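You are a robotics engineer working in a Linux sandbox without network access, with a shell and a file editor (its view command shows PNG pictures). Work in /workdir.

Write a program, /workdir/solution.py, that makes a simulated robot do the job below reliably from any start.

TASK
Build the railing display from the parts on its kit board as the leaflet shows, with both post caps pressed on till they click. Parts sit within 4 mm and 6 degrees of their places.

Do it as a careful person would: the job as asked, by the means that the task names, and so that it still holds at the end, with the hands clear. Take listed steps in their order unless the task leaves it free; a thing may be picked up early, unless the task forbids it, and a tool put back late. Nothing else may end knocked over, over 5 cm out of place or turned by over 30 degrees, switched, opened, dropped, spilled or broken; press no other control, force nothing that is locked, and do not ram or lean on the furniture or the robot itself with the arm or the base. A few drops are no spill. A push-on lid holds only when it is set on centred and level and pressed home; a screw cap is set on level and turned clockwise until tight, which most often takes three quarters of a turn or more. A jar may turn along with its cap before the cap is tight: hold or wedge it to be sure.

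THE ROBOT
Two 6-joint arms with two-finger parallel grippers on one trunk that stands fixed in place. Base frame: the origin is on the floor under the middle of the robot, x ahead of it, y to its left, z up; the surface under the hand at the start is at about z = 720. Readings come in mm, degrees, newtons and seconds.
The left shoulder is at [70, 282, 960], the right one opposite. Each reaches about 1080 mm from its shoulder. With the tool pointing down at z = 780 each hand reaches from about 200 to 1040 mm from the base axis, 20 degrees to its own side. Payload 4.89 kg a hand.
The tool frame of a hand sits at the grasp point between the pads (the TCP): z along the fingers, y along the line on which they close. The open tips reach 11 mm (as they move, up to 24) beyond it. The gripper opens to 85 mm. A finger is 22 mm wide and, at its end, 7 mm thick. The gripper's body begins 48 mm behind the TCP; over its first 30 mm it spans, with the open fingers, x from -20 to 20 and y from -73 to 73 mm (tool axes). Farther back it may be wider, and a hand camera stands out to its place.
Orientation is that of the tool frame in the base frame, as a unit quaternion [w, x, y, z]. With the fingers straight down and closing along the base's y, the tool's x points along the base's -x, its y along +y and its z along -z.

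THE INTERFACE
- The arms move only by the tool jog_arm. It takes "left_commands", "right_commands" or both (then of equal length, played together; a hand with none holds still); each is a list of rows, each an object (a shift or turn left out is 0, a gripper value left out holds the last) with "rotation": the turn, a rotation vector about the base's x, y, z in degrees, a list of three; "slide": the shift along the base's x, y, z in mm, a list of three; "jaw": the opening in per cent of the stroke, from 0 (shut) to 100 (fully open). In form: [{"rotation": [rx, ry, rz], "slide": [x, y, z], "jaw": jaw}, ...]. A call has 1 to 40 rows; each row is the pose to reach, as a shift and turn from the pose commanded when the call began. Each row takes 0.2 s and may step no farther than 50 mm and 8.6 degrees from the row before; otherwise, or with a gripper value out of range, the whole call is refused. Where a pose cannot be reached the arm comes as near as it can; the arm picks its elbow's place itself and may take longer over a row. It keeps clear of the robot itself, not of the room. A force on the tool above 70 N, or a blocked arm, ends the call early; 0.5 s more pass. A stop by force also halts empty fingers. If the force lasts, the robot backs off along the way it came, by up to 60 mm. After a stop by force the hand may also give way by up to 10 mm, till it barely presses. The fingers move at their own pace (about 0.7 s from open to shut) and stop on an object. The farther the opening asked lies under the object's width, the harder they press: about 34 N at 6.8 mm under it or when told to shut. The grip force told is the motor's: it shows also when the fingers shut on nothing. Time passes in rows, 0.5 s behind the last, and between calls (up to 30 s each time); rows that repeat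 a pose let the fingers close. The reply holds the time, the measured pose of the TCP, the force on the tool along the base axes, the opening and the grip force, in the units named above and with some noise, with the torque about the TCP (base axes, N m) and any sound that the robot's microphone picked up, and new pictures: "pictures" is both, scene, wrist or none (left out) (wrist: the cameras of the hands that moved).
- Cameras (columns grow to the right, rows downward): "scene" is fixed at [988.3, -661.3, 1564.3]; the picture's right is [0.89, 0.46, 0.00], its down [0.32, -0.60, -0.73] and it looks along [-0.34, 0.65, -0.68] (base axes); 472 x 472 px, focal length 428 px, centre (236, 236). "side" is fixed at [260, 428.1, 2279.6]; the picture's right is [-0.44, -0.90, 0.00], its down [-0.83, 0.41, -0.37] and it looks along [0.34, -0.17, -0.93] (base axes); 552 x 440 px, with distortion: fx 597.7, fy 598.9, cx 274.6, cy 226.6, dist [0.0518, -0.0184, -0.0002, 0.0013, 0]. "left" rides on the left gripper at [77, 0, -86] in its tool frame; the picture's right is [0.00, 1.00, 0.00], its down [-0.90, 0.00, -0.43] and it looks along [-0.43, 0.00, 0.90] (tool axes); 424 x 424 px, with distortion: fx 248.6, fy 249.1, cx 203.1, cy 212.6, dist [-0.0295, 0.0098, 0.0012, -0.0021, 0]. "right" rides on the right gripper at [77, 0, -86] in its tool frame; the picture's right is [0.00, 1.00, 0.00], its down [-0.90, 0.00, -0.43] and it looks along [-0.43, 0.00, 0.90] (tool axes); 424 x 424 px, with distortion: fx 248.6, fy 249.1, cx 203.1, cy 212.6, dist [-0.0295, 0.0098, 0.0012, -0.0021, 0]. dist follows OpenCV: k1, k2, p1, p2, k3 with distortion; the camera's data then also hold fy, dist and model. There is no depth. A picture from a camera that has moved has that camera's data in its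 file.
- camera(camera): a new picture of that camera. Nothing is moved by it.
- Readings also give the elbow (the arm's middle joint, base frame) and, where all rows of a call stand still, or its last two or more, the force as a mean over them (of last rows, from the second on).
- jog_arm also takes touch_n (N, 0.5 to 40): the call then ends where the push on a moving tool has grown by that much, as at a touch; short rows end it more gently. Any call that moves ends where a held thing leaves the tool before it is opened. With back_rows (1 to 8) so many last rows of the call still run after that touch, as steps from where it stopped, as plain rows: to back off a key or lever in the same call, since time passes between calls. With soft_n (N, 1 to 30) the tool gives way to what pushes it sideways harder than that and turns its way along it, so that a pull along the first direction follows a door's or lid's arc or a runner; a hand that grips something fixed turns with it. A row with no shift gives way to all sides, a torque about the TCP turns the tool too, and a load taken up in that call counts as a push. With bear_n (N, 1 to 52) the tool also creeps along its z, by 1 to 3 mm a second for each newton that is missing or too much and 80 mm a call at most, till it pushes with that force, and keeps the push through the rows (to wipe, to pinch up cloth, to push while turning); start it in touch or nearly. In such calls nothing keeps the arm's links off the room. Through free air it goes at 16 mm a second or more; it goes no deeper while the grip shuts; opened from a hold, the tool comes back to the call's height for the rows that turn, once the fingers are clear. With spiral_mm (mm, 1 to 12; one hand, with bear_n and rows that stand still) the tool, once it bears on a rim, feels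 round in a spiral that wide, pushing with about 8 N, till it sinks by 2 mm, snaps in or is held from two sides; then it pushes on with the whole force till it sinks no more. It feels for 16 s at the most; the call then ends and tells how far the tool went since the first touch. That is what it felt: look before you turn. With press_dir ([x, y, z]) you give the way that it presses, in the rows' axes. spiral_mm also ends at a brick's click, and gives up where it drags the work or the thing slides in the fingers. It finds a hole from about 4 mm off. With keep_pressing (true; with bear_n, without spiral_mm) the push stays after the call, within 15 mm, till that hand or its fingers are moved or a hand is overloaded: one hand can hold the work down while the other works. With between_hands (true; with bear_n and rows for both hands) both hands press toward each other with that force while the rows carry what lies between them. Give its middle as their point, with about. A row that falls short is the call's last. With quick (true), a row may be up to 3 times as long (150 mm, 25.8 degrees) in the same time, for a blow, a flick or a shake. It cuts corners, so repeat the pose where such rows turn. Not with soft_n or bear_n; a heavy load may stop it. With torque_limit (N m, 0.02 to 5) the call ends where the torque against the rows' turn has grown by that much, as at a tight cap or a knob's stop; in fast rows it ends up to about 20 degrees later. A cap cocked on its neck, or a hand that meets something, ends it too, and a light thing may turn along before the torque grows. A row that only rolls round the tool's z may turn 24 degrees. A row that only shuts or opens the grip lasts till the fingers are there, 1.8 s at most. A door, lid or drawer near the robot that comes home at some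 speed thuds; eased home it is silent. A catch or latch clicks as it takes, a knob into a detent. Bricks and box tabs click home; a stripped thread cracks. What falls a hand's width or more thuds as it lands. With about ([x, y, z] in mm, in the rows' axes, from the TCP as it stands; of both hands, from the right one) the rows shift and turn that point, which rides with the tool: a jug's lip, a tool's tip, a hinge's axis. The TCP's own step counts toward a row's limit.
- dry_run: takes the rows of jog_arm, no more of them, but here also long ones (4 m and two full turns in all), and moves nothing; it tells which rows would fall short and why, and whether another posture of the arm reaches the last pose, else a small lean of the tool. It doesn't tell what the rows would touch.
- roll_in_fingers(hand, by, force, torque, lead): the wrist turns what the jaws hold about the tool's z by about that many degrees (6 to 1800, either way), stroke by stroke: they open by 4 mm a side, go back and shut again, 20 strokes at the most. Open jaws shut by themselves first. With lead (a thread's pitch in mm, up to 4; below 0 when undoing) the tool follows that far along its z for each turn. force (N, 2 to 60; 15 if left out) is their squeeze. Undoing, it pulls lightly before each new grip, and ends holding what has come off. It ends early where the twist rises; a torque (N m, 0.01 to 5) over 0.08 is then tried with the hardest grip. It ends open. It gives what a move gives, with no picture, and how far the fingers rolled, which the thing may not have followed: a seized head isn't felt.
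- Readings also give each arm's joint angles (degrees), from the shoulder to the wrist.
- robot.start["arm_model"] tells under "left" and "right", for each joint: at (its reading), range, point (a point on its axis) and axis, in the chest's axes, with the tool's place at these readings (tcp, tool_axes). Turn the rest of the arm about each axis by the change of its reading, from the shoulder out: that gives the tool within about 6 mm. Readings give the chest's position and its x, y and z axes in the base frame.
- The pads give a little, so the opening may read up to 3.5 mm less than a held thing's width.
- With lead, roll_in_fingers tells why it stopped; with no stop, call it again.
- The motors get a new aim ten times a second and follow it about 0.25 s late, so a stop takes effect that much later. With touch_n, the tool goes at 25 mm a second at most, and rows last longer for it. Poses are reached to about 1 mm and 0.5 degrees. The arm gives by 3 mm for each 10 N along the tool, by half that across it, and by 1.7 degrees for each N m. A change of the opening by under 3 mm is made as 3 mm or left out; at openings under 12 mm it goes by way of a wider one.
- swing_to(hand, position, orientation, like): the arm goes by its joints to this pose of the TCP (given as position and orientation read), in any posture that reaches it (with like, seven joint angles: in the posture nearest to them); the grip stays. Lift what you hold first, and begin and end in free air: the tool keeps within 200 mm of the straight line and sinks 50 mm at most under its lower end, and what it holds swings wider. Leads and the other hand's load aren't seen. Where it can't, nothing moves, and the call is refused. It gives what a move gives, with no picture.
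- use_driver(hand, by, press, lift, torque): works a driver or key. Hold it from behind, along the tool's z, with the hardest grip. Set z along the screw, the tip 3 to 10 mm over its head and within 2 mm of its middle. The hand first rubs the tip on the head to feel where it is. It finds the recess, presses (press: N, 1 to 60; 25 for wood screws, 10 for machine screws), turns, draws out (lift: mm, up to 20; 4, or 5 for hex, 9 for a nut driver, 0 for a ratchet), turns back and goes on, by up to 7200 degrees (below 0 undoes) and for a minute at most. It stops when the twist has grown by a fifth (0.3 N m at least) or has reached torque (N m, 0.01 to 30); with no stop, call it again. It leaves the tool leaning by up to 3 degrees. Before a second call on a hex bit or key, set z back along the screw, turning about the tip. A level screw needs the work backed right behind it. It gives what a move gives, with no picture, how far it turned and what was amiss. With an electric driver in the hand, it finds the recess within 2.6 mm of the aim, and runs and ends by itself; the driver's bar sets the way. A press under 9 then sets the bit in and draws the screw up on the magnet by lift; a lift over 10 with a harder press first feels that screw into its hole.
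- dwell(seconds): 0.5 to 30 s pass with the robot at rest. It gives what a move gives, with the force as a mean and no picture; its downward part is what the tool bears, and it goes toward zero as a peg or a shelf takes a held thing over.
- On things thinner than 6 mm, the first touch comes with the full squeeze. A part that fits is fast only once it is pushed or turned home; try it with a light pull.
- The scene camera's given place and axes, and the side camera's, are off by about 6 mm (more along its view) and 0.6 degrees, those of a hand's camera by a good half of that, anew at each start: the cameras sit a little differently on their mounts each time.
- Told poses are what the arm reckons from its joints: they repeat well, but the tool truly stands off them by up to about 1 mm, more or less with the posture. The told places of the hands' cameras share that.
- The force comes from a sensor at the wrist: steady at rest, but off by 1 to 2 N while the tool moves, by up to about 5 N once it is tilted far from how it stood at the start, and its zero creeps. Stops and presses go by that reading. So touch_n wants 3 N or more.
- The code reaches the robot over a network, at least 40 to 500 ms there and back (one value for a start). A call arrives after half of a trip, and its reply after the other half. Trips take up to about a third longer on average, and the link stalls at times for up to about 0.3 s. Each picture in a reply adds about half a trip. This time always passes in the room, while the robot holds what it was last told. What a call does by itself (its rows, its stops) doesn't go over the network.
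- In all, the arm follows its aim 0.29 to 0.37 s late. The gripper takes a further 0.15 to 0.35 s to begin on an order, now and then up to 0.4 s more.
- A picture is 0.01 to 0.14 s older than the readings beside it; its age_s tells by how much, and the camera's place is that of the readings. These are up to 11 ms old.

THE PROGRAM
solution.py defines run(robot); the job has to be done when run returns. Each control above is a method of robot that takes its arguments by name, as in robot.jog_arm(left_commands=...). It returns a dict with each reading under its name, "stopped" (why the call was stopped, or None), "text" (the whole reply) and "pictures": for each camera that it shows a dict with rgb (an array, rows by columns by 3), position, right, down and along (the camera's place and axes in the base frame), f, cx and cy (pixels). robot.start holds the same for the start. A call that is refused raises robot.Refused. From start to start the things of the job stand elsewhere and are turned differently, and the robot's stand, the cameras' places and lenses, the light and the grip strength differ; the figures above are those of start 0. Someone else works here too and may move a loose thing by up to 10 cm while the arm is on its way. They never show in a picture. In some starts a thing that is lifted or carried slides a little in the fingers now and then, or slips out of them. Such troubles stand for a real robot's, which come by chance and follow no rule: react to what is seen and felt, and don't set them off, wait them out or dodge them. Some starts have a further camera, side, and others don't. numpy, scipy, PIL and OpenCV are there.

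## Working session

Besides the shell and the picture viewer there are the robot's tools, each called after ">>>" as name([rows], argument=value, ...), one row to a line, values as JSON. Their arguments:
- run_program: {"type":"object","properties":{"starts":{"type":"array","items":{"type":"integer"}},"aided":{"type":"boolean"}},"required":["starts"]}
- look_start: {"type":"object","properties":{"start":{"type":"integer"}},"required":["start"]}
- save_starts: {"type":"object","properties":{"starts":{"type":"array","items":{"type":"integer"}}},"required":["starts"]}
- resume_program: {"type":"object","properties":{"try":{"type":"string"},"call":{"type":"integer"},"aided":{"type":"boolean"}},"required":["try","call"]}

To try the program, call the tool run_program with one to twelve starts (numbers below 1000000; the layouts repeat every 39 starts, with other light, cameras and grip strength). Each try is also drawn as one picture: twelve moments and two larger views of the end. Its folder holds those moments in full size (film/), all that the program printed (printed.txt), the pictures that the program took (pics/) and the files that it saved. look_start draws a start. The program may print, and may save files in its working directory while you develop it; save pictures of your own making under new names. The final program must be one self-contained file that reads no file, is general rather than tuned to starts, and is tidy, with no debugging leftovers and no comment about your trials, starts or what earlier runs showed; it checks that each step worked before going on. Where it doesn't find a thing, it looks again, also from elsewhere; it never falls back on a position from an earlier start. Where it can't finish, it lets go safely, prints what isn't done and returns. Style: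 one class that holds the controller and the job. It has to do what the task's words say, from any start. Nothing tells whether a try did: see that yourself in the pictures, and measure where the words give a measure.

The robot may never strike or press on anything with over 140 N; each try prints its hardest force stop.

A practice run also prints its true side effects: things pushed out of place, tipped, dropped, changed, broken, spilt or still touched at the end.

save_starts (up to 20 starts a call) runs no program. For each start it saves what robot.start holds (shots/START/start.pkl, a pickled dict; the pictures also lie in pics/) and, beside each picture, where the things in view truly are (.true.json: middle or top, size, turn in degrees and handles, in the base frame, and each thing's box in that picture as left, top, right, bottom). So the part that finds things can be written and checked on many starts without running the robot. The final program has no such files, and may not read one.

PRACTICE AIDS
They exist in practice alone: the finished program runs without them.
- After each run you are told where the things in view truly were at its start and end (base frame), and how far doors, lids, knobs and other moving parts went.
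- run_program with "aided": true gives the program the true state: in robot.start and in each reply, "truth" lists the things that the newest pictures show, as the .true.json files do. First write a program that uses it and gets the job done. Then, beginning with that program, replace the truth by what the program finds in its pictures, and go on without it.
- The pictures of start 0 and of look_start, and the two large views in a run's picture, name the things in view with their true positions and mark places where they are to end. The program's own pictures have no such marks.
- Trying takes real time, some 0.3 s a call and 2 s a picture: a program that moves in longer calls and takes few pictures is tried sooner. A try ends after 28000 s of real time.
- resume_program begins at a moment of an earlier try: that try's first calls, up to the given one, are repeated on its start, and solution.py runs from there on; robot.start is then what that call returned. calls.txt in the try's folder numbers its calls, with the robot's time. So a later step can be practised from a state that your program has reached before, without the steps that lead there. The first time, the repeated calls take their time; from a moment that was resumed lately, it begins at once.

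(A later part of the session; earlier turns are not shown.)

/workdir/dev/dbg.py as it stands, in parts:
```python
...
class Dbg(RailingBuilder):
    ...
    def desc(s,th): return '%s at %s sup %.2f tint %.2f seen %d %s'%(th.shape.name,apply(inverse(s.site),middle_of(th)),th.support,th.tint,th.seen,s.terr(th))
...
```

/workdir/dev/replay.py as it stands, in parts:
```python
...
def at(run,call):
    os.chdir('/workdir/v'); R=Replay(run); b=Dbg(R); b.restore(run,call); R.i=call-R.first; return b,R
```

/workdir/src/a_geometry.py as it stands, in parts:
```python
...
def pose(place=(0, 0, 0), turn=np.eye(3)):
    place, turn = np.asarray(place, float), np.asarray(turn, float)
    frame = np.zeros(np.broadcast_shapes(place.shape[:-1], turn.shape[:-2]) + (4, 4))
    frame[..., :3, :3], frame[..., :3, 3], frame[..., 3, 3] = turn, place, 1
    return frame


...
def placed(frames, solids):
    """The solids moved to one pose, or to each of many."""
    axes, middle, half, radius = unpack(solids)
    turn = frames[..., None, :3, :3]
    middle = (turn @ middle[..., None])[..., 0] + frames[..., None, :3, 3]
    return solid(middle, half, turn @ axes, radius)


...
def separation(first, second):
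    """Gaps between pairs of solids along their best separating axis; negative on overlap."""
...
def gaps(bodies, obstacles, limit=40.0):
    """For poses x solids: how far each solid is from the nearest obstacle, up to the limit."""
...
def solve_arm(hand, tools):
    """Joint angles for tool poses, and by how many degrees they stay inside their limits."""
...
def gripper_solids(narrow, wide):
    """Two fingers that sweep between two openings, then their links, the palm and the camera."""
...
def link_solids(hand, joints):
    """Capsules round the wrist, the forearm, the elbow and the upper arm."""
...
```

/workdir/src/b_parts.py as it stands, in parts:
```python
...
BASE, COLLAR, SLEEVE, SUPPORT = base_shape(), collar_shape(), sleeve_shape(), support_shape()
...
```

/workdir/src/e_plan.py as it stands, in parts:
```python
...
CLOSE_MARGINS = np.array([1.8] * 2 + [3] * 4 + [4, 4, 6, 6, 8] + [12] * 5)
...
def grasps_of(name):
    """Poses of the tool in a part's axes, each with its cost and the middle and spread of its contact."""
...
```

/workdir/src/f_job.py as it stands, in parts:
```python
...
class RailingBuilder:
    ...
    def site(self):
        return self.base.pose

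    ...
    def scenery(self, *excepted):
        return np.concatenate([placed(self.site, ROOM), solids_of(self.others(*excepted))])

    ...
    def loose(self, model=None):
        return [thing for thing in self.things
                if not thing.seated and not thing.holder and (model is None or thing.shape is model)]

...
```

>>> run_program(starts=[52,53])

```text
start 52: the program ran to its end; ended at 918 s after 434 calls; force stops 0; side effects: none; picture: runs/021_start52/film.png
truly, at the start (base frame, mm): white trim collar middle [742.0, 553.0, 740.0], turned -22.0 degrees; bracketed post sleeve middle [872.0, -187.0, 841.0], turned 163.0 degrees; white trim collar middle [783.0, 652.0, 740.0], turned -91.0 degrees; bracketed post sleeve middle [854.0, -357.0, 830.0], turned 124.0 degrees; white rail support middle [829.0, 729.0, 742.0], turned -151.0 degrees; white bottom rail middle [663.0, 503.0, 746.0], turned -90.0 degrees; silver guide rail middle [619.0, 161.0, 742.0], turned -90.0 degrees; black baluster middle [758.0, -93.0, 804.0], turned -90.0 degrees; black baluster middle [758.0, -140.0, 804.0], turned -90.0 degrees; black baluster middle [758.0, -187.0, 804.0], turned -90.0 degrees; black baluster middle [758.0, -234.0, 804.0], turned -90.0 degrees; black baluster middle [758.0, -281.0, 804.0], turned -90.0 degrees; cedar hand rail middle [668.0, -137.0, 744.0], turned -90.0 degrees; black post cap middle [868.0, 473.0, 748.0], turned -95.0 degrees; black post cap middle [885.0, 596.0, 748.0], turned 64.0 degrees; railing display base middle [813.0, 183.0, 800.0], turned -90.0 degrees
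truly, at the end (base frame, mm): white trim collar middle [813.0, 12.0, 768.0], turned 90.0 degrees; bracketed post sleeve middle [813.0, 344.0, 869.0], turned -90.0 degrees; white trim collar middle [813.0, 353.0, 768.0], turned -90.0 degrees; bracketed post sleeve middle [813.0, 21.0, 869.0], turned 90.0 degrees; white rail support middle [813.0, 183.0, 781.0], turned 164.0 degrees; white bottom rail middle [814.0, 182.0, 819.0], turned -90.0 degrees; silver guide rail middle [814.0, 183.0, 945.0], turned 90.0 degrees; black baluster middle [814.0, 276.0, 882.0], turned -105.0 degrees; black baluster middle [813.0, 230.0, 882.0], turned -60.0 degrees; black baluster middle [813.0, 183.0, 882.0], turned -30.0 degrees; black baluster middle [814.0, 135.0, 882.0], turned -75.0 degrees; black baluster middle [814.0, 88.0, 882.0], turned -46.0 degrees; cedar hand rail middle [814.0, 182.0, 957.0], turned -90.0 degrees; black post cap middle [813.0, 353.0, 986.0], turned -179.0 degrees; black post cap middle [814.0, 12.0, 986.0], turned 90.0 degrees; vice jaw middle [532.0, -580.0, 950.0], slid to -0.0 (shut 0.0, open 80.0)
truly, parts that move: vice jaw slides from 0 (shut) to 80 (open) mm: -0 at the start, -0 to -0 on the way, -0 at the end
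collar: the collar slipped out of the fingers; trying again
cap: the fingers missed the cap; trying again
The railing display is built and both caps have clicked.

start 53: the program ran to its end; ended at 1045 s after 471 calls; force stops 0; side effects: none; picture: runs/021_start53/film.png
truly, at the start (base frame, mm): white trim collar middle [813.0, 499.0, 740.0], turned -78.0 degrees; bracketed post sleeve middle [971.0, -169.0, 841.0], turned 28.0 degrees; white trim collar middle [843.0, 670.0, 740.0], turned 110.0 degrees; bracketed post sleeve middle [966.0, -264.0, 841.0], turned -177.0 degrees; white rail support middle [960.0, 699.0, 742.0], turned -163.0 degrees; white bottom rail middle [713.0, 503.0, 746.0], turned -90.0 degrees; silver guide rail middle [734.0, 184.0, 742.0], turned 82.0 degrees; black baluster middle [808.0, -93.0, 804.0], turned -90.0 degrees; black baluster middle [808.0, -140.0, 804.0], turned -90.0 degrees; black baluster middle [808.0, -187.0, 804.0], turned -90.0 degrees; black baluster middle [808.0, -234.0, 804.0], turned -90.0 degrees; black baluster middle [808.0, -281.0, 804.0], turned -90.0 degrees; cedar hand rail middle [718.0, -137.0, 744.0], turned -90.0 degrees; black post cap middle [926.0, 460.0, 748.0], turned -167.0 degrees; black post cap middle [918.0, 568.0, 748.0], turned -85.0 degrees; vice jaw middle [582.0, -580.0, 950.0], slid to -0.0 (shut 0.0, open 80.0)
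truly, at the end (base frame, mm): white trim collar middle [863.0, 13.0, 768.0], turned -90.0 degrees; bracketed post sleeve middle [864.0, 22.0, 869.0], turned 90.0 degrees; white trim collar middle [863.0, 352.0, 768.0], turned 90.0 degrees; bracketed post sleeve middle [863.0, 343.0, 869.0], turned -91.0 degrees; white rail support middle [864.0, 183.0, 781.0], turned 136.0 degrees; white bottom rail middle [863.0, 182.0, 819.0], turned -90.0 degrees; silver guide rail middle [863.0, 182.0, 945.0], turned 90.0 degrees; black baluster middle [863.0, 276.0, 882.0], turned -90.0 degrees; black baluster middle [863.0, 229.0, 882.0], turned -60.0 degrees; black baluster middle [863.0, 183.0, 882.0], turned -45.0 degrees; black baluster middle [863.0, 135.0, 882.0], turned -44.0 degrees; black baluster middle [863.0, 89.0, 882.0], turned -60.0 degrees; cedar hand rail middle [863.0, 183.0, 957.0], turned -90.0 degrees; black post cap middle [864.0, 13.0, 986.0], turned 180.0 degrees; black post cap middle [863.0, 352.0, 986.0], turned 90.0 degrees; vice jaw middle [582.0, -580.0, 950.0], slid to -0.0 (shut 0.0, open 80.0)
truly, parts that move: vice jaw slides from 0 (shut) to 80 (open) mm: -0 at the start, -0 to -0 on the way, -0 at the end
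sleeve: the sleeve slipped out of the fingers; trying again
sleeve: the sleeve met something as it was set down; trying again
guide rail: the guide rail slipped out of the fingers; trying again
cap: the fingers missed the cap; trying again
The railing display is built and both caps have clicked.
```

```bash
cd /workdir && cp solution.py fallback_021.py && ls runs/021_start52 runs/021_start52/pics | head -30; tail -70 runs/021_start52/calls.txt | cut -c1-220
```

```text
runs/021_start52:
calls.txt
film
film.png
pics
printed.txt
solution.py

runs/021_start52/pics:
000_left.json
000_left.png
000_right.json
000_right.png
000_scene.json
000_scene.png
000_side.json
000_side.png
005_left.json
005_left.png
007_left.json
007_left.png
010_left.json
010_left.png
012_left.json
012_left.png
015_left.json
015_left.png
017_left.json
017_left.png
022_right.json
365 757.7 s camera
366 764.2 s jog_arm
367 765.5 s jog_arm
368 774.3 s jog_arm
369 777.9 s jog_arm
370 777.9 s camera
371 778.9 s jog_arm
372 781.9 s jog_arm
373 783.6 s jog_arm
374 785.3 s jog_arm
375 786.9 s jog_arm
376 788.2 s jog_arm
377 790.8 s jog_arm
378 790.8 s camera
379 796.4 s jog_arm
380 796.5 s camera
381 801.5 s jog_arm
382 801.5 s camera
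383 804.6 s jog_arm
384 810.8 s jog_arm
385 810.8 s camera
386 811.8 s jog_arm
387 815.0 s jog_arm
388 817.2 s jog_arm
389 818.9 s jog_arm
390 819.0 s camera
391 826.0 s jog_arm
392 833.0 s jog_arm
393 833.0 s camera
394 833.1 s camera
395 833.2 s camera
396 834.3 s jog_arm
397 835.3 s jog_arm
398 836.2 s jog_arm
399 838.8 s jog_arm
400 841.1 s jog_arm
401 843.3 s jog_arm
402 845.3 s jog_arm
403 845.3 s camera
404 845.4 s camera
405 852.6 s jog_arm
406 853.6 s jog_arm
407 858.5 s jog_arm
408 858.6 s camera
409 859.5 s jog_arm
410 862.5 s jog_arm
411 864.7 s jog_arm
412 866.4 s jog_arm
413 866.5 s camera
414 874.4 s jog_arm
415 879.6 s jog_arm
416 879.6 s camera
417 879.7 s camera
418 879.8 s camera
419 881.0 s jog_arm
420 881.9 s jog_arm
421 882.9 s jog_arm
422 885.4 s jog_arm
423 887.7 s jog_arm
424 889.9 s jog_arm
425 891.9 s jog_arm
426 891.9 s camera
427 892.0 s camera
428 897.4 s jog_arm
429 899.8 s jog_arm
430 899.8 s camera
431 904.0 s jog_arm
432 911.0 s jog_arm
433 911.0 s camera
434 918.2 s jog_arm
```

```bash
cd /workdir && grep -h "missed" runs/0[12]*/log.txt | sort | uniq -c; grep -l "missed" runs/0[12]*/log.txt; cat dev/show.py dev/slips.py dev/replay.py
```

```text
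import sys,re,glob
f=glob.glob('/workdir/runs/%s*/log.txt'%sys.argv[1])[0]
L=open(f).read().split('\n'); lo=int(sys.argv[2]) if len(sys.argv)>2 else 0; hi=int(sys.argv[3]) if len(sys.argv)>3 else 10**6
mode=sys.argv[4] if len(sys.argv)>4 else 'some'
n=0
for l in L:
    m=re.match(r'\s+#(\d+) ',l)
    if m: n=int(m[1])
    if not lo<=n<=hi: continue
    if mode!='all':
        if l.startswith(' review []  []') or l.startswith('  found'): continue
        if m and not re.search('stopped|soft|bear|leant|sound|click|thud|fell|short',l): continue
    l=re.sub(r' +',' ',l).replace('[ ','[').replace(' ]',']').replace('the ','').replace('stopped in row','row').replace(' (left hand)','').replace(' (right hand)','').replace('array','')
    print(l[:210])
import sys,glob,re
for f in sorted(sum((glob.glob('/workdir/runs/%s*/log.txt'%a) for a in sys.argv[1:]),[])):
    L=open(f).read().split('\n'); pick=None
    for i,l in enumerate(L):
        if l.startswith('PICK'): pick=i
        if 'slipped out' in l and l.startswith('PRINT'):
            J=[x for x in L[pick:i] if re.match(r'\s+#',x)]; k=[n for n,x in enumerate(J) if 'jaw0' in x][0]
            P=lambda x:re.sub(r' +',' ',re.search(r'p\[(.*?)\]',x)[1])
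            print(f.split('/')[3],L[pick].split()[1][0],L[pick].split()[2],re.sub(r' +',' ',L[pick][L[pick].index('grasp'):L[pick].index(' x [')]),'| at',P(J[k]),'| call +%d'%(len(J)-1-k),J[-1].split()[0],J[-1].split()[3],re.search(r'row \d+|$',J[-1])[0],P(J[-1]),'thud' if 'thud' in J[-1] else '','dt',int(J[-1].split()[1][1:])-int(J[k].split()[1][1:]))
from dbg import *
import glob
class Replay:
    class Refused(Exception): pass
    def __init__(s,run):
        s.dir=glob.glob('/workdir/runs/%s*/'%run)[0]
        s.start,s.tape=pickle.load(open(s.dir+'tape.pkl','rb')); s.i=0
        s.first=min(int(f[-7:-4]) for f in glob.glob(s.dir+'state*.pkl')) if open(s.dir+'log.txt').read().startswith('===') else 0
    def next(s,kind):
        k,a,rep=s.tape[s.i]; s.i+=1
        assert k==kind,(s.i,k,kind)
        return rep
    def jog_arm(s,**k): return s.next('jog')
    def camera(s,**k): return s.next('cam')
def views_of(b,R,calls):
    V=[]
    for n,(k,a,rep) in enumerate(R.tape[:max(calls)-R.first],1+R.first):
        if k=='jog': b.reading=rep
        elif n in calls:
            h=a['camera']; v=b.view(h,rep['pictures'][h]); v.n=n; v.truth=rep.get('truth'); V.append(v); b.robot.truth=v.truth
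    return V
def at(run,call):
    os.chdir('/workdir/v'); R=Replay(run); b=Dbg(R); b.restore(run,call); R.i=call-R.first; return b,R
```

```bash
cd /workdir && cat tools.py | head -40; python - <<'E'
import cv2,numpy as np,glob
fs=sorted(glob.glob('runs/021_start52/pics/3[6-9]*.png')); print(fs)
ims=[cv2.imread(f) for f in fs[:9]]
while len(ims)%3: ims.append(ims[0]*0)
cv2.imwrite('v/a.png',np.vstack([np.hstack(ims[j:j+3]) for j in range(0,len(ims),3)]))
E
cat > solution.py <<'E'
def run(robot):
    print(robot.start['text'])
E
```

```text
import pickle, json, numpy as np, cv2
from PIL import Image
def load(s): return pickle.load(open(f'/workdir/shots/{s}/start.pkl','rb'))
def truth(s):
    import glob
    out=[]
    for f in glob.glob(f'/workdir/shots/{s}/pics/*.true.json'):
        for t in json.load(open(f))['things']:
            if not any(t['name']==o['name'] and t['centre']==o['centre'] for o in out): out.append(t)
    return sorted(out,key=lambda t:t['name'])
def up(im,k,interp=cv2.INTER_CUBIC): return cv2.resize(im,None,fx=k,fy=k,interpolation=interp)
def save(n,im): Image.fromarray(np.ascontiguousarray(im).astype(np.uint8)).save('/workdir/v/'+n+'.png')
def bright(im,g=0.6): return (255*(im/255.)**g).astype(np.uint8)
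def sheet(n,S,names,k=1.5,cols=3,g=0.7,crop=None):
    ims=[]
    for a in names:
        im=S[a]['rgb']
        if crop: im=im[crop[1]:crop[3],crop[0]:crop[2]]
        im=np.ascontiguousarray(up(bright(im,g),k)); cv2.putText(im,str(a),(5,20),0,0.7,(0,255,0),2); ims.append(im)
    while len(ims)%cols: ims.append(ims[0]*0)
    save(n,np.vstack([np.hstack(ims[j:j+cols]) for j in range(0,len(ims),cols)]))
['runs/021_start52/pics/361_left.png', 'runs/021_start52/pics/362_right.png', 'runs/021_start52/pics/367_left.png', 'runs/021_start52/pics/372_left.png', 'runs/021_start52/pics/375_right.png', 'runs/021_start52/pics/376_left.png', 'runs/021_start52/pics/377_right.png', 'runs/021_start52/pics/385_left.png', 'runs/021_start52/pics/386_right.png', 'runs/021_start52/pics/390_left.png', 'runs/021_start52/pics/395_left.png', 'runs/021_start52/pics/398_right.png', 'runs/021_start52/pics/399_left.png']
```

View /workdir/v/a.png

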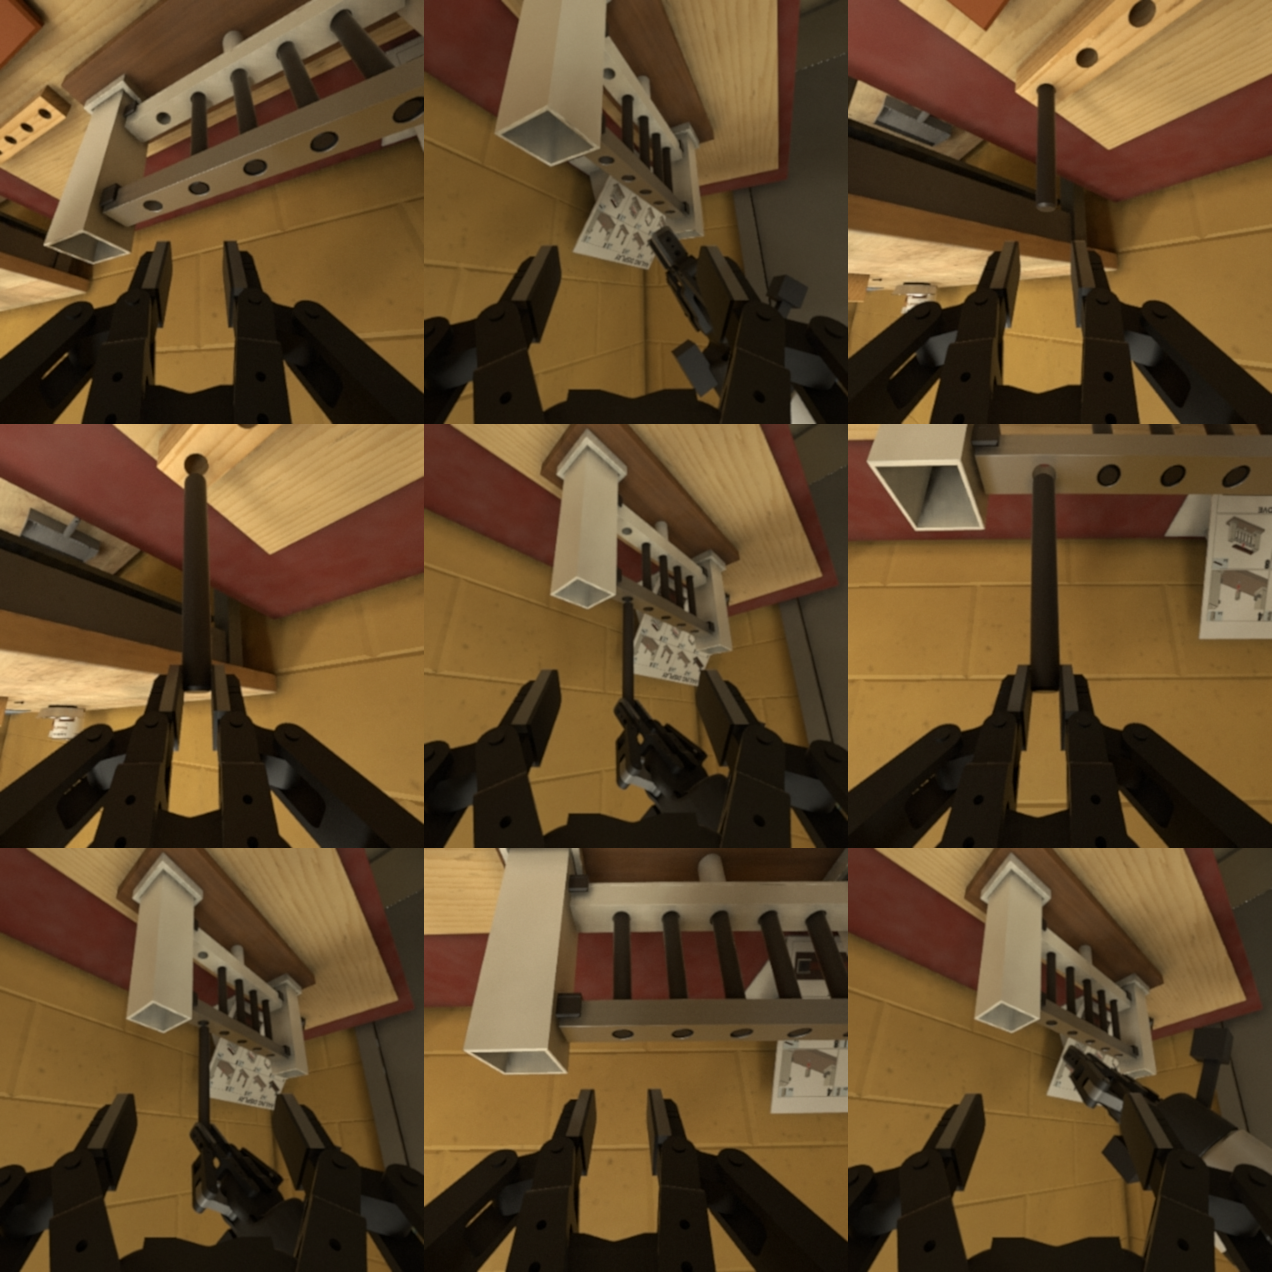

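>>> resume_program(try="021_start52", call=373)

```text
start 52: the program ran to its end; ended at 784 s after 0 calls; force stops 0; side effects: none; picture: runs/022_start52/film.png
truly, at the start (base frame, mm): white trim collar middle [742.0, 553.0, 740.0], turned -22.0 degrees; bracketed post sleeve middle [872.0, -187.0, 841.0], turned 163.0 degrees; white trim collar middle [783.0, 652.0, 740.0], turned -91.0 degrees; bracketed post sleeve middle [854.0, -357.0, 830.0], turned 124.0 degrees; white rail support middle [829.0, 729.0, 742.0], turned -151.0 degrees; white bottom rail middle [663.0, 503.0, 746.0], turned -90.0 degrees; silver guide rail middle [619.0, 161.0, 742.0], turned -90.0 degrees; black baluster middle [758.0, -93.0, 804.0], turned -90.0 degrees; black baluster middle [758.0, -140.0, 804.0], turned -90.0 degrees; black baluster middle [758.0, -187.0, 804.0], turned -90.0 degrees; black baluster middle [758.0, -234.0, 804.0], turned -90.0 degrees; black baluster middle [758.0, -281.0, 804.0], turned -90.0 degrees; cedar hand rail middle [668.0, -137.0, 744.0], turned -90.0 degrees; black post cap middle [868.0, 473.0, 748.0], turned -95.0 degrees; black post cap middle [885.0, 596.0, 748.0], turned 64.0 degrees; railing display base middle [813.0, 183.0, 800.0], turned -90.0 degrees
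truly, at the end (base frame, mm): white trim collar middle [813.0, 12.0, 768.0], turned 90.0 degrees; bracketed post sleeve middle [813.0, 344.0, 869.0], turned -90.0 degrees; white trim collar middle [813.0, 353.0, 768.0], turned -90.0 degrees; bracketed post sleeve middle [813.0, 21.0, 869.0], turned 90.0 degrees; white rail support middle [813.0, 183.0, 781.0], turned 164.0 degrees; white bottom rail middle [814.0, 182.0, 819.0], turned -90.0 degrees; silver guide rail middle [814.0, 183.0, 945.0], turned 90.0 degrees; black baluster middle [814.0, 276.0, 882.0], turned -105.0 degrees; black baluster middle [813.0, 230.0, 882.0], turned -60.0 degrees; black baluster middle [813.0, 183.0, 882.0], turned -30.0 degrees; black baluster middle [814.0, 135.0, 882.0], turned -75.0 degrees; black baluster middle [814.0, 89.0, 882.0], turned -46.0 degrees; cedar hand rail middle [814.0, 182.0, 957.0], turned -90.0 degrees; black post cap middle [794.0, 526.0, 748.0], turned -91.0 degrees; black post cap middle [885.0, 596.0, 748.0], turned 64.0 degrees; railing leaflet middle [1038.0, 563.0, 853.0], turned -90.0 degrees
truly, parts that move: vice jaw slides from 0 (shut) to 80 (open) mm: -0 at the start, -0 to -0 on the way, -0 at the end
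t: 783.6
left_position: [869.5, 472.2, 759.1]
left_orientation: [-0.001, 0.738, 0.674, -0.002]
left_force: [-0.3, -0.4, 0.9]
left_mean force: [-0.08, -0.23, 0.84]
left_torque: [0.05, -0.03, 0.02]
left_grip_width: 0.0
left_grasp_force: 22.2
left_joint angles: [-13.2, 57.3, 0.0, 61.5, 118.5, 90.0, -108.4]
left_elbow: [410.0, 494.9, 1190.0]
right_position: [479.8, -400.2, 1149.7]
right_orientation: [0.0, -0.002, 1.0, 0.0]
right_force: [0.8, -0.9, -0.2]
right_mean force: [0.76, -0.64, -0.31]
right_torque: [0.13, 0.11, 0.0]
right_grip_width: 68.2
right_grasp_force: 0.1
right_joint angles: [-15.9, -12.7, 0.0, 100.2, 87.5, 90.0, -16.1]
right_elbow: [-27.9, -388.0, 1375.0]
left joints allow a turn about the tool's z of: [60.0, -280.0]
chest position: [0.1, 0.0, 960.0]
chest axes: [[1.0, 0.0, 0.0], [0.0, 1.0, 0.0], [0.0, 0.0, 1.0]]
```

```bash
cd /workdir && python - <<'E'
import cv2,numpy as np,glob
fs=sorted(glob.glob('runs/021_start52/pics/*.png'))
cams=[l.split()[0] for l in open('runs/021_start52/calls.txt') if 'camera' in l]
fs=[f for f in fs if '/000_' not in f]; print(len(fs),len(cams))
m=dict(zip(cams,fs)); print([m[c] for c in ('370','378','380','382','385')])
ims=[cv2.imread(m[c]) for c in ('370','378','385')]
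fs=sorted(glob.glob('runs/021_start53/pics/*.png'))
fs=[f for f in fs if '/000_' not in f]
cams=[l.split()[0] for l in open('runs/021_start53/calls.txt') if 'camera' in l]
m=dict(zip(cams,fs)); print(cams[-26:])
cv2.imwrite('v/a.png',np.hstack(ims))
E
tail -72 runs/021_start53/calls.txt | awk '{printf "%s:%s:%s ", $1,$2,substr($4,1,1)}'
```

```text
139 139
['runs/021_start52/pics/414_left.png', 'runs/021_start52/pics/423_left.png', 'runs/021_start52/pics/425_left.png', 'runs/021_start52/pics/427_left.png', 'runs/021_start52/pics/430_left.png']
['389', '392', '393', '394', '401', '402', '406', '411', '415', '416', '417', '425', '426', '430', '438', '440', '442', '445', '450', '453', '454', '455', '463', '464', '467', '470']
400:879.1:j 401:879.2:c 402:879.5:c 403:886.4:j 404:887.8:j 405:894.1:j 406:894.2:c 407:895.4:j 408:898.7:j 409:900.8:j 410:902.6:j 411:902.8:c 412:911.8:j 413:915.5:j 414:922.7:j 415:922.9:c 416:923.2:c 417:923.5:c 418:924.7:j 419:926.0:j 420:927.0:j 421:929.7:j 422:932.1:j 423:934.4:j 424:936.5:j 425:936.6:c 426:936.9:c 427:944.4:j 428:945.4:j 429:949.9:j 430:950.1:c 431:951.2:j 432:954.6:j 433:956.4:j 434:958.3:j 435:959.9:j 436:961.2:j 437:963.7:j 438:963.8:c 439:967.6:j 440:967.8:c 441:969.5:j 442:969.7:c 443:971.9:j 444:975.4:j 445:975.5:c 446:976.7:j 447:979.7:j 448:981.9:j 449:983.7:j 450:983.9:c 451:992.1:j 452:998.7:j 453:998.9:c 454:999.1:c 455:999.3:c 456:1000.6:j 457:1001.7:j 458:1002.8:j 459:1005.4:j 460:1007.9:j 461:1010.1:j 462:1012.2:j 463:1012.4:c 464:1012.6:c 465:1019.3:j 466:1021.9:j 467:1022.1:c 468:1026.6:j 469:1035.3:j 470:1035.5:c 471:1044.5:j 
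```

View /workdir/v/a.png

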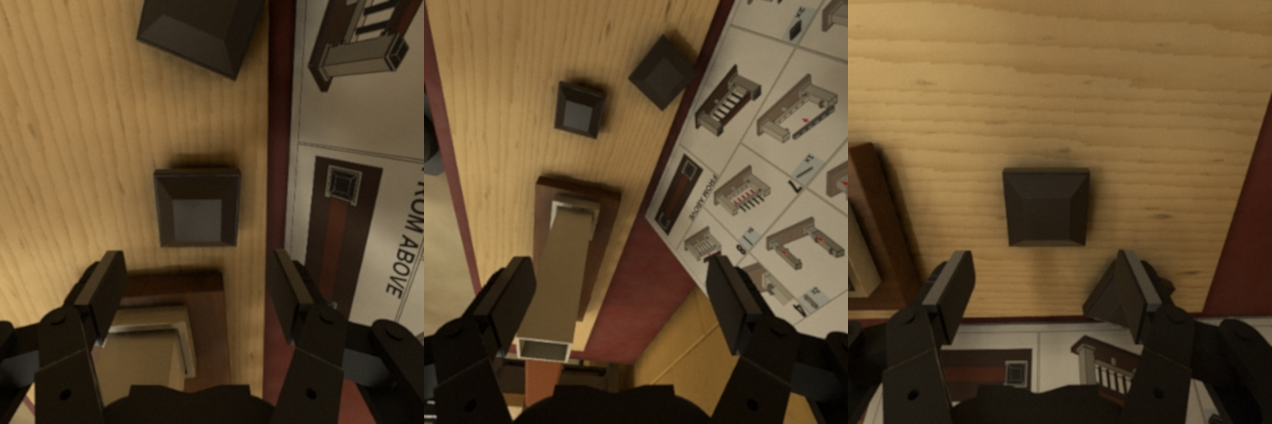

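```bash
cd /workdir && python dev/show.py 020_start4 0 110 | tail -40; cat > dev/t1.py <<'E'
from replay import *
b,R=at('020_start4',67)
print(b.site[:3,3], np.degrees(np.arctan2(b.site[1,0],b.site[0,0])))
for t in b.things: print(b.desc(t))
c=[t for t in b.loose(COLLAR)]
for t in c:
    g=grasps_of('collar'); fr=(t.pose@COLLAR.symmetry[:,None]@g.frames).reshape(-1,4,4)
    J,room=solve_arm('left',fr); print(len(fr),'room max',room.max(),(room>0).sum(), (room>-4).sum())
    obs=b.scenery(t); ok=room>-4
    body=np.concatenate([placed(fr[ok],gripper_solids(74,85)),link_solids('left',J[ok])],1)
    G=gaps(body,obs)-CLOSE_MARGINS
    order=np.argsort(-G.min(1))[:8]
    for i in order:
        k=G[i].argmin(); sep=separation(np.broadcast_to(body[i,k],obs.shape),obs)
        print(fr[ok][i][:3,2],fr[ok][i][:3,0],'room %.1f'%room[ok][i],J[ok][i],'clear %.1f'%G[i].min(),'solid',k,'obs',sep.argmin())
E
cd dev && python t1.py
```

```text
calib base [863. 282.6 731.] 0.69 [([1.6, 1.5, -4.1, -0.1, -0. , -0.]), ([0.1, -1.1, -6. , 0.2, -0.3, 0.6])]
 missing [] cpu 36
calib base [862.9 282.5 731.] 0.71 [([1.5, 0.9, -4.1, -0.2, -0. , -0.]), ([-0.1, -1.5, -6.1, 0.1, -0.2, 0.6])]
=== STEP collar [0. 170. 28.] call 28 real 174 cpu 37
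PICK left collar at [55.2 525. 4.6] sup 0.84 tint 0.98 seen 514 vs truth [-1.4 0.5 -0.3] yaw -3.4/177 tilt 10.6/10 grasp [-0. -18.4 21.4] z [0. 0.6 -0.8] x [0. 0.8 0.6]
 review [] GONE ['collar']
PRINT collar: collar is no longer where it was; trying again
=== STEP collar [0. 170. 28.] call 32 real 191 cpu 38
 review [('lea', ([0.9, 0.4, -1.4, -0. , 0.3, 0.])), ('cap', ([-0.8, -0. , 0.2, 0.8, 0.5, 0.3]))] []
 missing [] cpu 39
PICK left collar at [-55.4 299.6 8.5] sup 0.86 tint 0.94 seen 365 vs truth [-0.7 -1. -0.4] yaw -3.7/-94 tilt 0.3/0 grasp [0. 30.1 22.4] z [-0. -0.5 -0.9] x [0.1 0.9 -0.5]
 measure #48 collar at [-55.9 298. 52.6] sup 0.72 tint 0.67 seen 98 vs truth [-0.3 -1.6 -0.3] yaw -4.1/-94 tilt 0.6/1 drift [0.2 0.2 -0.]
 grip change [-0.7 -0.4 1. 0.2 -0.1 -0.2]
 measure #53 collar at [-2.2 169.6 157.6] sup 0.69 tint 0.94 seen 170 vs truth [-0.5 -0. 0.6] yaw 0.5/0 tilt 0.4/0 drift [-0. -0.1 0.2] [0. -0.2 0.]
 grip change [1.2 -0.4 -1.5 -0.2 0.3 -0.1]
 measure #59 collar at [-0.8 170.6 45.] sup 0.75 tint 0.91 seen 110 vs truth [-1. 0.1 0.] yaw 0.4/0 tilt 0.5/0 drift [-0.5 0.2 0.1] [-0. -0.1 -0.]
 grip change [0.9 0.5 0.1 0.2 -0.4 -0.1]
 #63 t182 l n5 touch5.0 soft3 p[834.3 453.2 783.5] f[0.2 1.6 0.7] w74.0 
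 measure #67 collar at [-0.2 170.5 37.7] sup 0.80 tint 0.87 seen 147 vs truth [-0.5 -0. 0.8] yaw -0.1/0 tilt 0.8/0 drift [0.3 -0.3 -0.] [0.1 0. -0.]
 inspect collar misfit 1.4 [-0.2 0.5 0.7] views 2
=== STEP collar [0. -170. 28.] call 67 real 234 cpu 40
PRINT collar: no hand can take it where it lies; trying again
=== STEP collar [0. -170. 28.] call 67 real 234 cpu 41
PRINT collar: no hand can take it where it lies; trying again
=== STEP collar [0. -170. 28.] call 67 real 235 cpu 41
PRINT collar: no hand can take it where it lies; trying again
=== STEP collar [0. -170. 28.] call 67 real 235 cpu 41
 review [('lea', ([-1. , -0.5, 1.8, 0. , -0.3, -0.]))] []
 missing [] cpu 43
PRINT collar: no hand can take it where it lies; trying again
=== STEP collar [0. -170. 28.] call 95 real 269 cpu 44
PRINT collar: no hand can take it where it lies; trying again
=== STEP collar [0. -170. 28.] call 95 real 270 cpu 45
PRINT collar: no hand can take it where it lies; trying again
=== STEP collar [0. -170. 28.] call 95 real 271 cpu 45
[862.9 282.5 731. ] 0.048054834465610805
leaflet at [205.5 380.7 125.6] sup 0.91 tint 0.95 seen 211 
baluster at [ -55.2 -464.1   72.8] sup 0.79 tint 0.62 seen 222 vs truth [ 0.  -0.7 -0.3] yaw 0.0/-90 tilt 0.3/0
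baluster at [ -54.9 -416.8   72.9] sup 0.79 tint 0.68 seen 210 vs truth [ 0.4 -0.5 -0.2] yaw 0.0/-90 tilt 0.9/0
baluster at [ -55.4 -369.9   72.9] sup 0.77 tint 0.71 seen 190 vs truth [-0.2 -0.5 -0.2] yaw 0.0/-90 tilt 0.7/0
baluster at [ -55.  -322.9   72.8] sup 0.78 tint 0.66 seen 230 vs truth [ 0.1 -0.5 -0.3] yaw 0.0/-90 tilt 0.5/0
baluster at [ -55.  -275.9   72.5] sup 0.78 tint 0.77 seen 232 vs truth [ 0.1 -0.6 -0.6] yaw 0.0/-90 tilt 0.1/0
hand rail at [-144.7 -320.1   11.9] sup 0.87 tint 0.82 seen 147 vs truth [ 0.4 -0.8 -1.2] yaw 90.1/-90 tilt 0.3/0
bottom rail at [-150.1  319.9   15.1] sup 0.87 tint 0.89 seen 648 vs truth [-0.5 -0.7  0.2] yaw 90.0/-90 tilt 0.5/0
collar at [ -0.2 170.5  37.7] sup 0.80 tint 0.87 seen 147 vs truth [  54.5 -130.    28.8] yaw -0.1/-94 tilt 0.8/0
sleeve at [ -71.9 -557.8   98.9] sup 0.84 tint 0.66 seen 512 vs truth [ 0.5 -0.5 -0.3] yaw -115.6/-116 tilt 0.1/0
guide rail at [-150.3    0.3   11.1] sup 0.84 tint 0.85 seen 461 vs truth [-0.4 -0.4  0.1] yaw 90.0/-90 tilt 0.5/0
sleeve at [  70.7 -278.1  110.2] sup 0.75 tint 0.71 seen 1280 vs truth [-0.2 -0.7  0.1] yaw -153.1/-153 tilt 0.1/0
cap at [ 68.3 320.4  17.3] sup 0.70 tint 0.84 seen 335 vs truth [-0.1 -1.1  0.4] yaw 5.7/-174 tilt 0.4/0
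support at [ 19.5 397.3  22.8] sup 0.84 tint 0.88 seen 278 vs truth [-1.  -0.3  0.9] yaw 0.0/174 tilt 0.4/0
cap at [ 85.8 397.2  17. ] sup 0.65 tint 0.88 seen 348 vs truth [-0.7 -0.3  0.1] yaw -0.9/179 tilt 0.2/0
collar at [ 72.8 579.1  -2. ] sup 0.84 tint 0.98 seen 304 vs truth [16.2 54.6 -6.9] yaw 6.7/177 tilt 0.0/10
2160 room max 29.857221984824548 216 224
[ 0.7  0.1 -0.7] [0.7 0.1 0.7] room 16.2 [-41.5  71.7  58.1 169.2  66.2 153.8] clear -45.7 solid 12 obs 3
[ 0.7  0.1 -0.7] [-0.7 -0.1 -0.7] room 28.3 [-41.5  71.7  58.1 169.2  66.2 -26.2] clear -45.7 solid 12 obs 3
[ 0.7  0.1 -0.7] [0.7 0.1 0.7] room 16.2 [-41.5  71.7  58.1 169.2  66.2 153.8] clear -45.7 solid 12 obs 3
[ 0.7  0.1 -0.7] [-0.7 -0.1 -0.7] room 28.3 [-41.5  71.7  58.1 169.2  66.2 -26.2] clear -45.7 solid 12 obs 3
[ 0.7  0.1 -0.7] [-0.7 -0.1 -0.7] room 28.7 [-41.5  71.3  58.3 169.   66.2 -26.2] clear -45.7 solid 12 obs 3
[ 0.7  0.1 -0.7] [0.7 0.1 0.7] room 16.2 [-41.5  71.3  58.3 169.   66.2 153.8] clear -45.7 solid 12 obs 3
[ 0.7  0.1 -0.7] [0.7 0.1 0.7] room 16.2 [-41.5  71.3  58.3 169.   66.2 153.8] clear -45.7 solid 12 obs 3
[ 0.7  0.1 -0.7] [-0.7 -0.1 -0.7] room 28.7 [-41.5  71.3  58.3 169.   66.2 -26.2] clear -45.7 solid 12 obs 3
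```

```bash
cd /workdir && python dev/slips.py 012 013 014 015 016 017 018 019 020 | cut -c1-200; cat dev/sim.py
```

```text
012_start4 l collar grasp [ -0. -30.1 22.4] z [ 0. 0.3 -0.9] | at 915. 780. 754.6 | call +2 #66 n22 row 1 915.1 778.8 800.7  dt 4
012_start5 l sleeve grasp [ 5.6 0. 209.7] z [ 0.5 -0. -0.9] | at 855.1 -79.1 940.8 | call +2 #88 n34 row 5  842.9 -71. 1059.8  dt 4
012_start5 l baluster grasp [ -2.9 2.9 153.4] z [ 0.2 -0.2 -1. ] | at  756.1 -134.7 884.2 | call +1 #290 n5 row 5  756. -134.4 929.1  dt 2
013_start10 l collar grasp [-30.1 0. 22.4] z [ 0.4 0.3 -0.9] | at 763.3 610.1 752.8 | call +2 #66 n31 row 8 767.3 602.5 947.7 thud dt 5
013_start31 l collar grasp [ -0. -30.1 22.4] z [ 0. 0.5 -0.9] | at 805.8 551.4 752.4 | call +2 #94 n40 row 8 802.9 541.9 810.   dt 6
013_start31 l collar grasp [30.1 -0. 22.4] z [-0.1 -0.5 -0.9] | at 743.1 488.9 752.7 | call +2 #227 n33 row 6 743.8 488.6 945.4  dt 6
013_start33 l hand grasp [-96.7 0. 25.4] z [ 0. -0.3 -1. ] | at  711.1 -242.3 754.5 | call +2 #348 n40 row 10  656. -186.2 1037.5 thud dt 7
013_start38 l collar grasp [ 0. 30.1 22.4] z [ 0. -0.5 -0.9] | at 850.1 485. 753.4 | call +1 #36 n5 row 5 850.3 485. 797.7  dt 2
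017_start1 l cap grasp [ 0. 2.7 27.9] z [ 0.3 -0.1 -1. ] | at 925.9 558.1 758.1 | call +1 #390 n5 row 5 927.2 557.2 804.1  dt 2
020_start10 l sleeve grasp [0. 0. 2.8] z [-0. 0. -1.] | at 747.6 382.1 948.3 | call +1 #138 n5 row 5 747.9 381.5 992.4  dt 2
020_start11 l hand grasp [ 3.3 0. 35.4] z [-0. -0.3 -1. ] | at  668.1 -134.8 766.  | call +2 #342 n29 row 5  670. -111.9 898.9  dt 3
020_start38 l collar grasp [ -0. -30.1 22.4] z [ 0. 0.5 -0.9] | at 756.8 525. 754.1 | call +1 #82 n5 row 5 756.7 524.8 798.2  dt 2
020_start38 l collar grasp [ -0. -30.1 22.4] z [ 0. 0.5 -0.9] | at 757.7 525.9 752.3 | call +2 #99 n40 row 5 759.7 525. 930.2  dt 5
020_start38 l collar grasp [ -0. -30.1 22.4] z [ 0. 0.5 -0.9] | at 762.5 523.9 753.6 | call +1 #113 n5 row 5 762.6 523.4 797.6  dt 2
020_start38 l sleeve grasp [ -7.9 0. 207.9] z [ 0.3 -0.6 -0.7] | at  857.7 -144.9 938.9 | call +2 #178 n32 row 5  846.2 -131.8 1065.5  dt 4
020_start38 r sleeve grasp [ 0. 24.8 77.1] z [ 0.3 0. -1. ] | at 1003.7 -249.2 773.5 | call +2 #218 n24 row 11  961.2 -242.6 887.1 thud dt 8
020_start38 l baluster grasp [ -5.7 5.7 157.8] z [ 0.4 -0.4 -0.9] | at  751.7 -180.6 888.8 | call +2 #410 n26 row 11  688.2 -125.3 1183.8 thud dt 5
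020_start9 l sleeve grasp [ 7.9 0. 207.9] z [ 0.6 -0.4 -0.7] | at  894.6 -156.8 938.  | call +5 #100 n32 row 27 701.3 440.9 964.6  dt 38
020_start9 l support grasp [ 1. -3.9 37.1] z [-0.1 0.2 -1. ] | at 788.7 708.1 758.6 | call +2 #162 n40 row 7 790.4 702.1 955.6 thud dt 5
"""planner test with an ideal robot and no pictures"""
from replay import *
from tools import truth
class Fake:
    class Refused(Exception): pass
    def __init__(s):
        s.T={h:PARKED[h].copy() for h in HANDS}; s.w=dict.fromkeys(HANDS,85.); s.t=0; s.start=s.rep(); s.width=None; s.heard=None
    def rep(s):
        r={'t':s.t,'stopped':None,'text':''}
        for h in HANDS:
            q=Rotation.from_matrix(s.T[h][:3,:3]).as_quat(); r[h+'_position']=s.T[h][:3,3].tolist(); r[h+'_orientation']=[q[3],*q[:3]]
            r[h+'_joint angles']=np.insert(solve_arm(h,s.T[h])[0],2,0); r[h+'_grip_width']=s.w[h]; r[h+'_force']=[0,0,0.]
        return r
    def jog_arm(s,**k):
        h='left' if 'left_commands' in k else 'right'; rows=k[h+'_commands']; r=rows[-1]; s.t+=.2*len(rows)+.8
        s.T[h]=nudge(s.T[h],np.r_[r.get('slide',[0,0,0]),r.get('rotation',[0,0,0])].astype(float),s.T[h][:3,3])
        if 'jaw' in r: s.w[h]=max(r['jaw']*.85,s.width or 0)
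        out=s.rep()
        if 'bear_n' in k: out['heard']='snap'
        return out
class Sim(Dbg):
    def view(s,c,picture=None): return Record(told=s.tool(c)@pose(CAMERA_PLACE,rot('y',-CAMERA_SLANT)))
    def measure(s,views,thing,belief): thing.support=thing.tint=.9; thing.seen=200
    def measure_grip(s,*a): return True
    def review(s,*a,**k): return []
    def inspect(s,step,thing,*a): thing.seated,step.thing=True,thing; s.line+=' ' 
    def save(s): pass
    def find_missing(s,*a): raise Setback('lost')
    def search_table(s): pass
    def pick(s,thing,hand,grasp,*a):
        s.line+='%s:%s%d'%(thing.shape.name[:3],hand[0],angle_between((thing.pose@grasp)[:3,2],-UP)); s.robot.r.width=thing.shape.size[1]; super().pick(thing,hand,grasp,*a); s.robot.r.width=None
    def set_down(s,h):
        th=s.load[h]; super().set_down(h); s.line+='>[%d %d %s]'%(*apply(inverse(s.site),middle_of(th))[:2],'up' if th.pose[2,2]>.5 else 'head' if th.pose[2,2]<-.5 else 'ly%d'%np.degrees(np.arctan2(th.pose[1,2],th.pose[0,2])))
    def look_at(s,*a):
        v=super().look_at(*a)
        if v is None: s.line+='(blind)'
        return v
def tpose(t):
    m=MODELS[NM[t['name']]]; c=np.array(t['centre'],float)
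    if t['tilt']>2 and m is SLEEVE and t['tilt']<60: R=rot('x',t['tilt'])@rot('z',t['yaw'])
    elif t['tilt']>60 and m is SLEEVE: R=rot('z',{-83:-5,16:16,0:0,92:2}.get(int(t['yaw']),0))@rot('y',90)@rot('z',{-83:-90,16:90,0:180,92:90}.get(int(t['yaw']),0))
    elif t['tilt']>60: R=rot('z',t['yaw'])@rot('x',90)
    else: R=rot('z',t['yaw'])
    if t['tilt']>60 and m is SLEEVE: c[2]={-83:759,0:757}.get(int(t['yaw']),748)
    return make_thing(m,pose(c-R@(m.middle+([9,0,0] if m is SLEEVE else 0))+(UP*5 if 2<t['tilt']<30 and m is not SLEEVE else 0),R))
def make(i):
    os.makedirs('/tmp/w%d'%os.getpid(),exist_ok=True); os.chdir('/tmp/w%d'%os.getpid()); open('log.txt','w')
    b=Sim(Fake()); b.line=''
    class U(pickle.Unpickler):
        def persistent_load(_,n): return MODELS[n]
    if os.path.exists('/workdir/surv/%d.pkl'%i):
        S=U(open('/workdir/surv/%d.pkl'%i,'rb')).load(); b.base,b.things=S['base'],S['things']; b.line='* '
        for t in b.things: vars(t).update({k:v for k,v in vars(make_thing(t.shape,t.pose)).items() if k not in vars(t)})
    else:
        T=truth(i); from colstat import site as tsite; b.base=make_thing(BASE,tsite(T))
        b.things=[tpose(t) for t in T if t['name'] in NM]+[make_thing(LEAFLET,b.site@pose((134,385,-7),rot('y',30)))]
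    for k,m in enumerate(b.missing()): b.line+='+'+m.name[:3]; b.things.append(make_thing(m,b.site@pose((-100,260+80*k,0))))
    return b
if __name__=='__main__':
    for i in map(int,sys.argv[1:]):
        t0=time.process_time(); b=make(i); msgs=[]; f_job.print=lambda *a:msgs.append(' '.join(map(str,a)))
        try: b.build()
        except Setback as e: msgs.append(str(e))
        print(i,b.site[:2,3].astype(int),b.line,'t%d cpu%d'%(b.robot.r.t,time.process_time()-t0),list(dict.fromkeys(msgs)) or '',flush=True)
```

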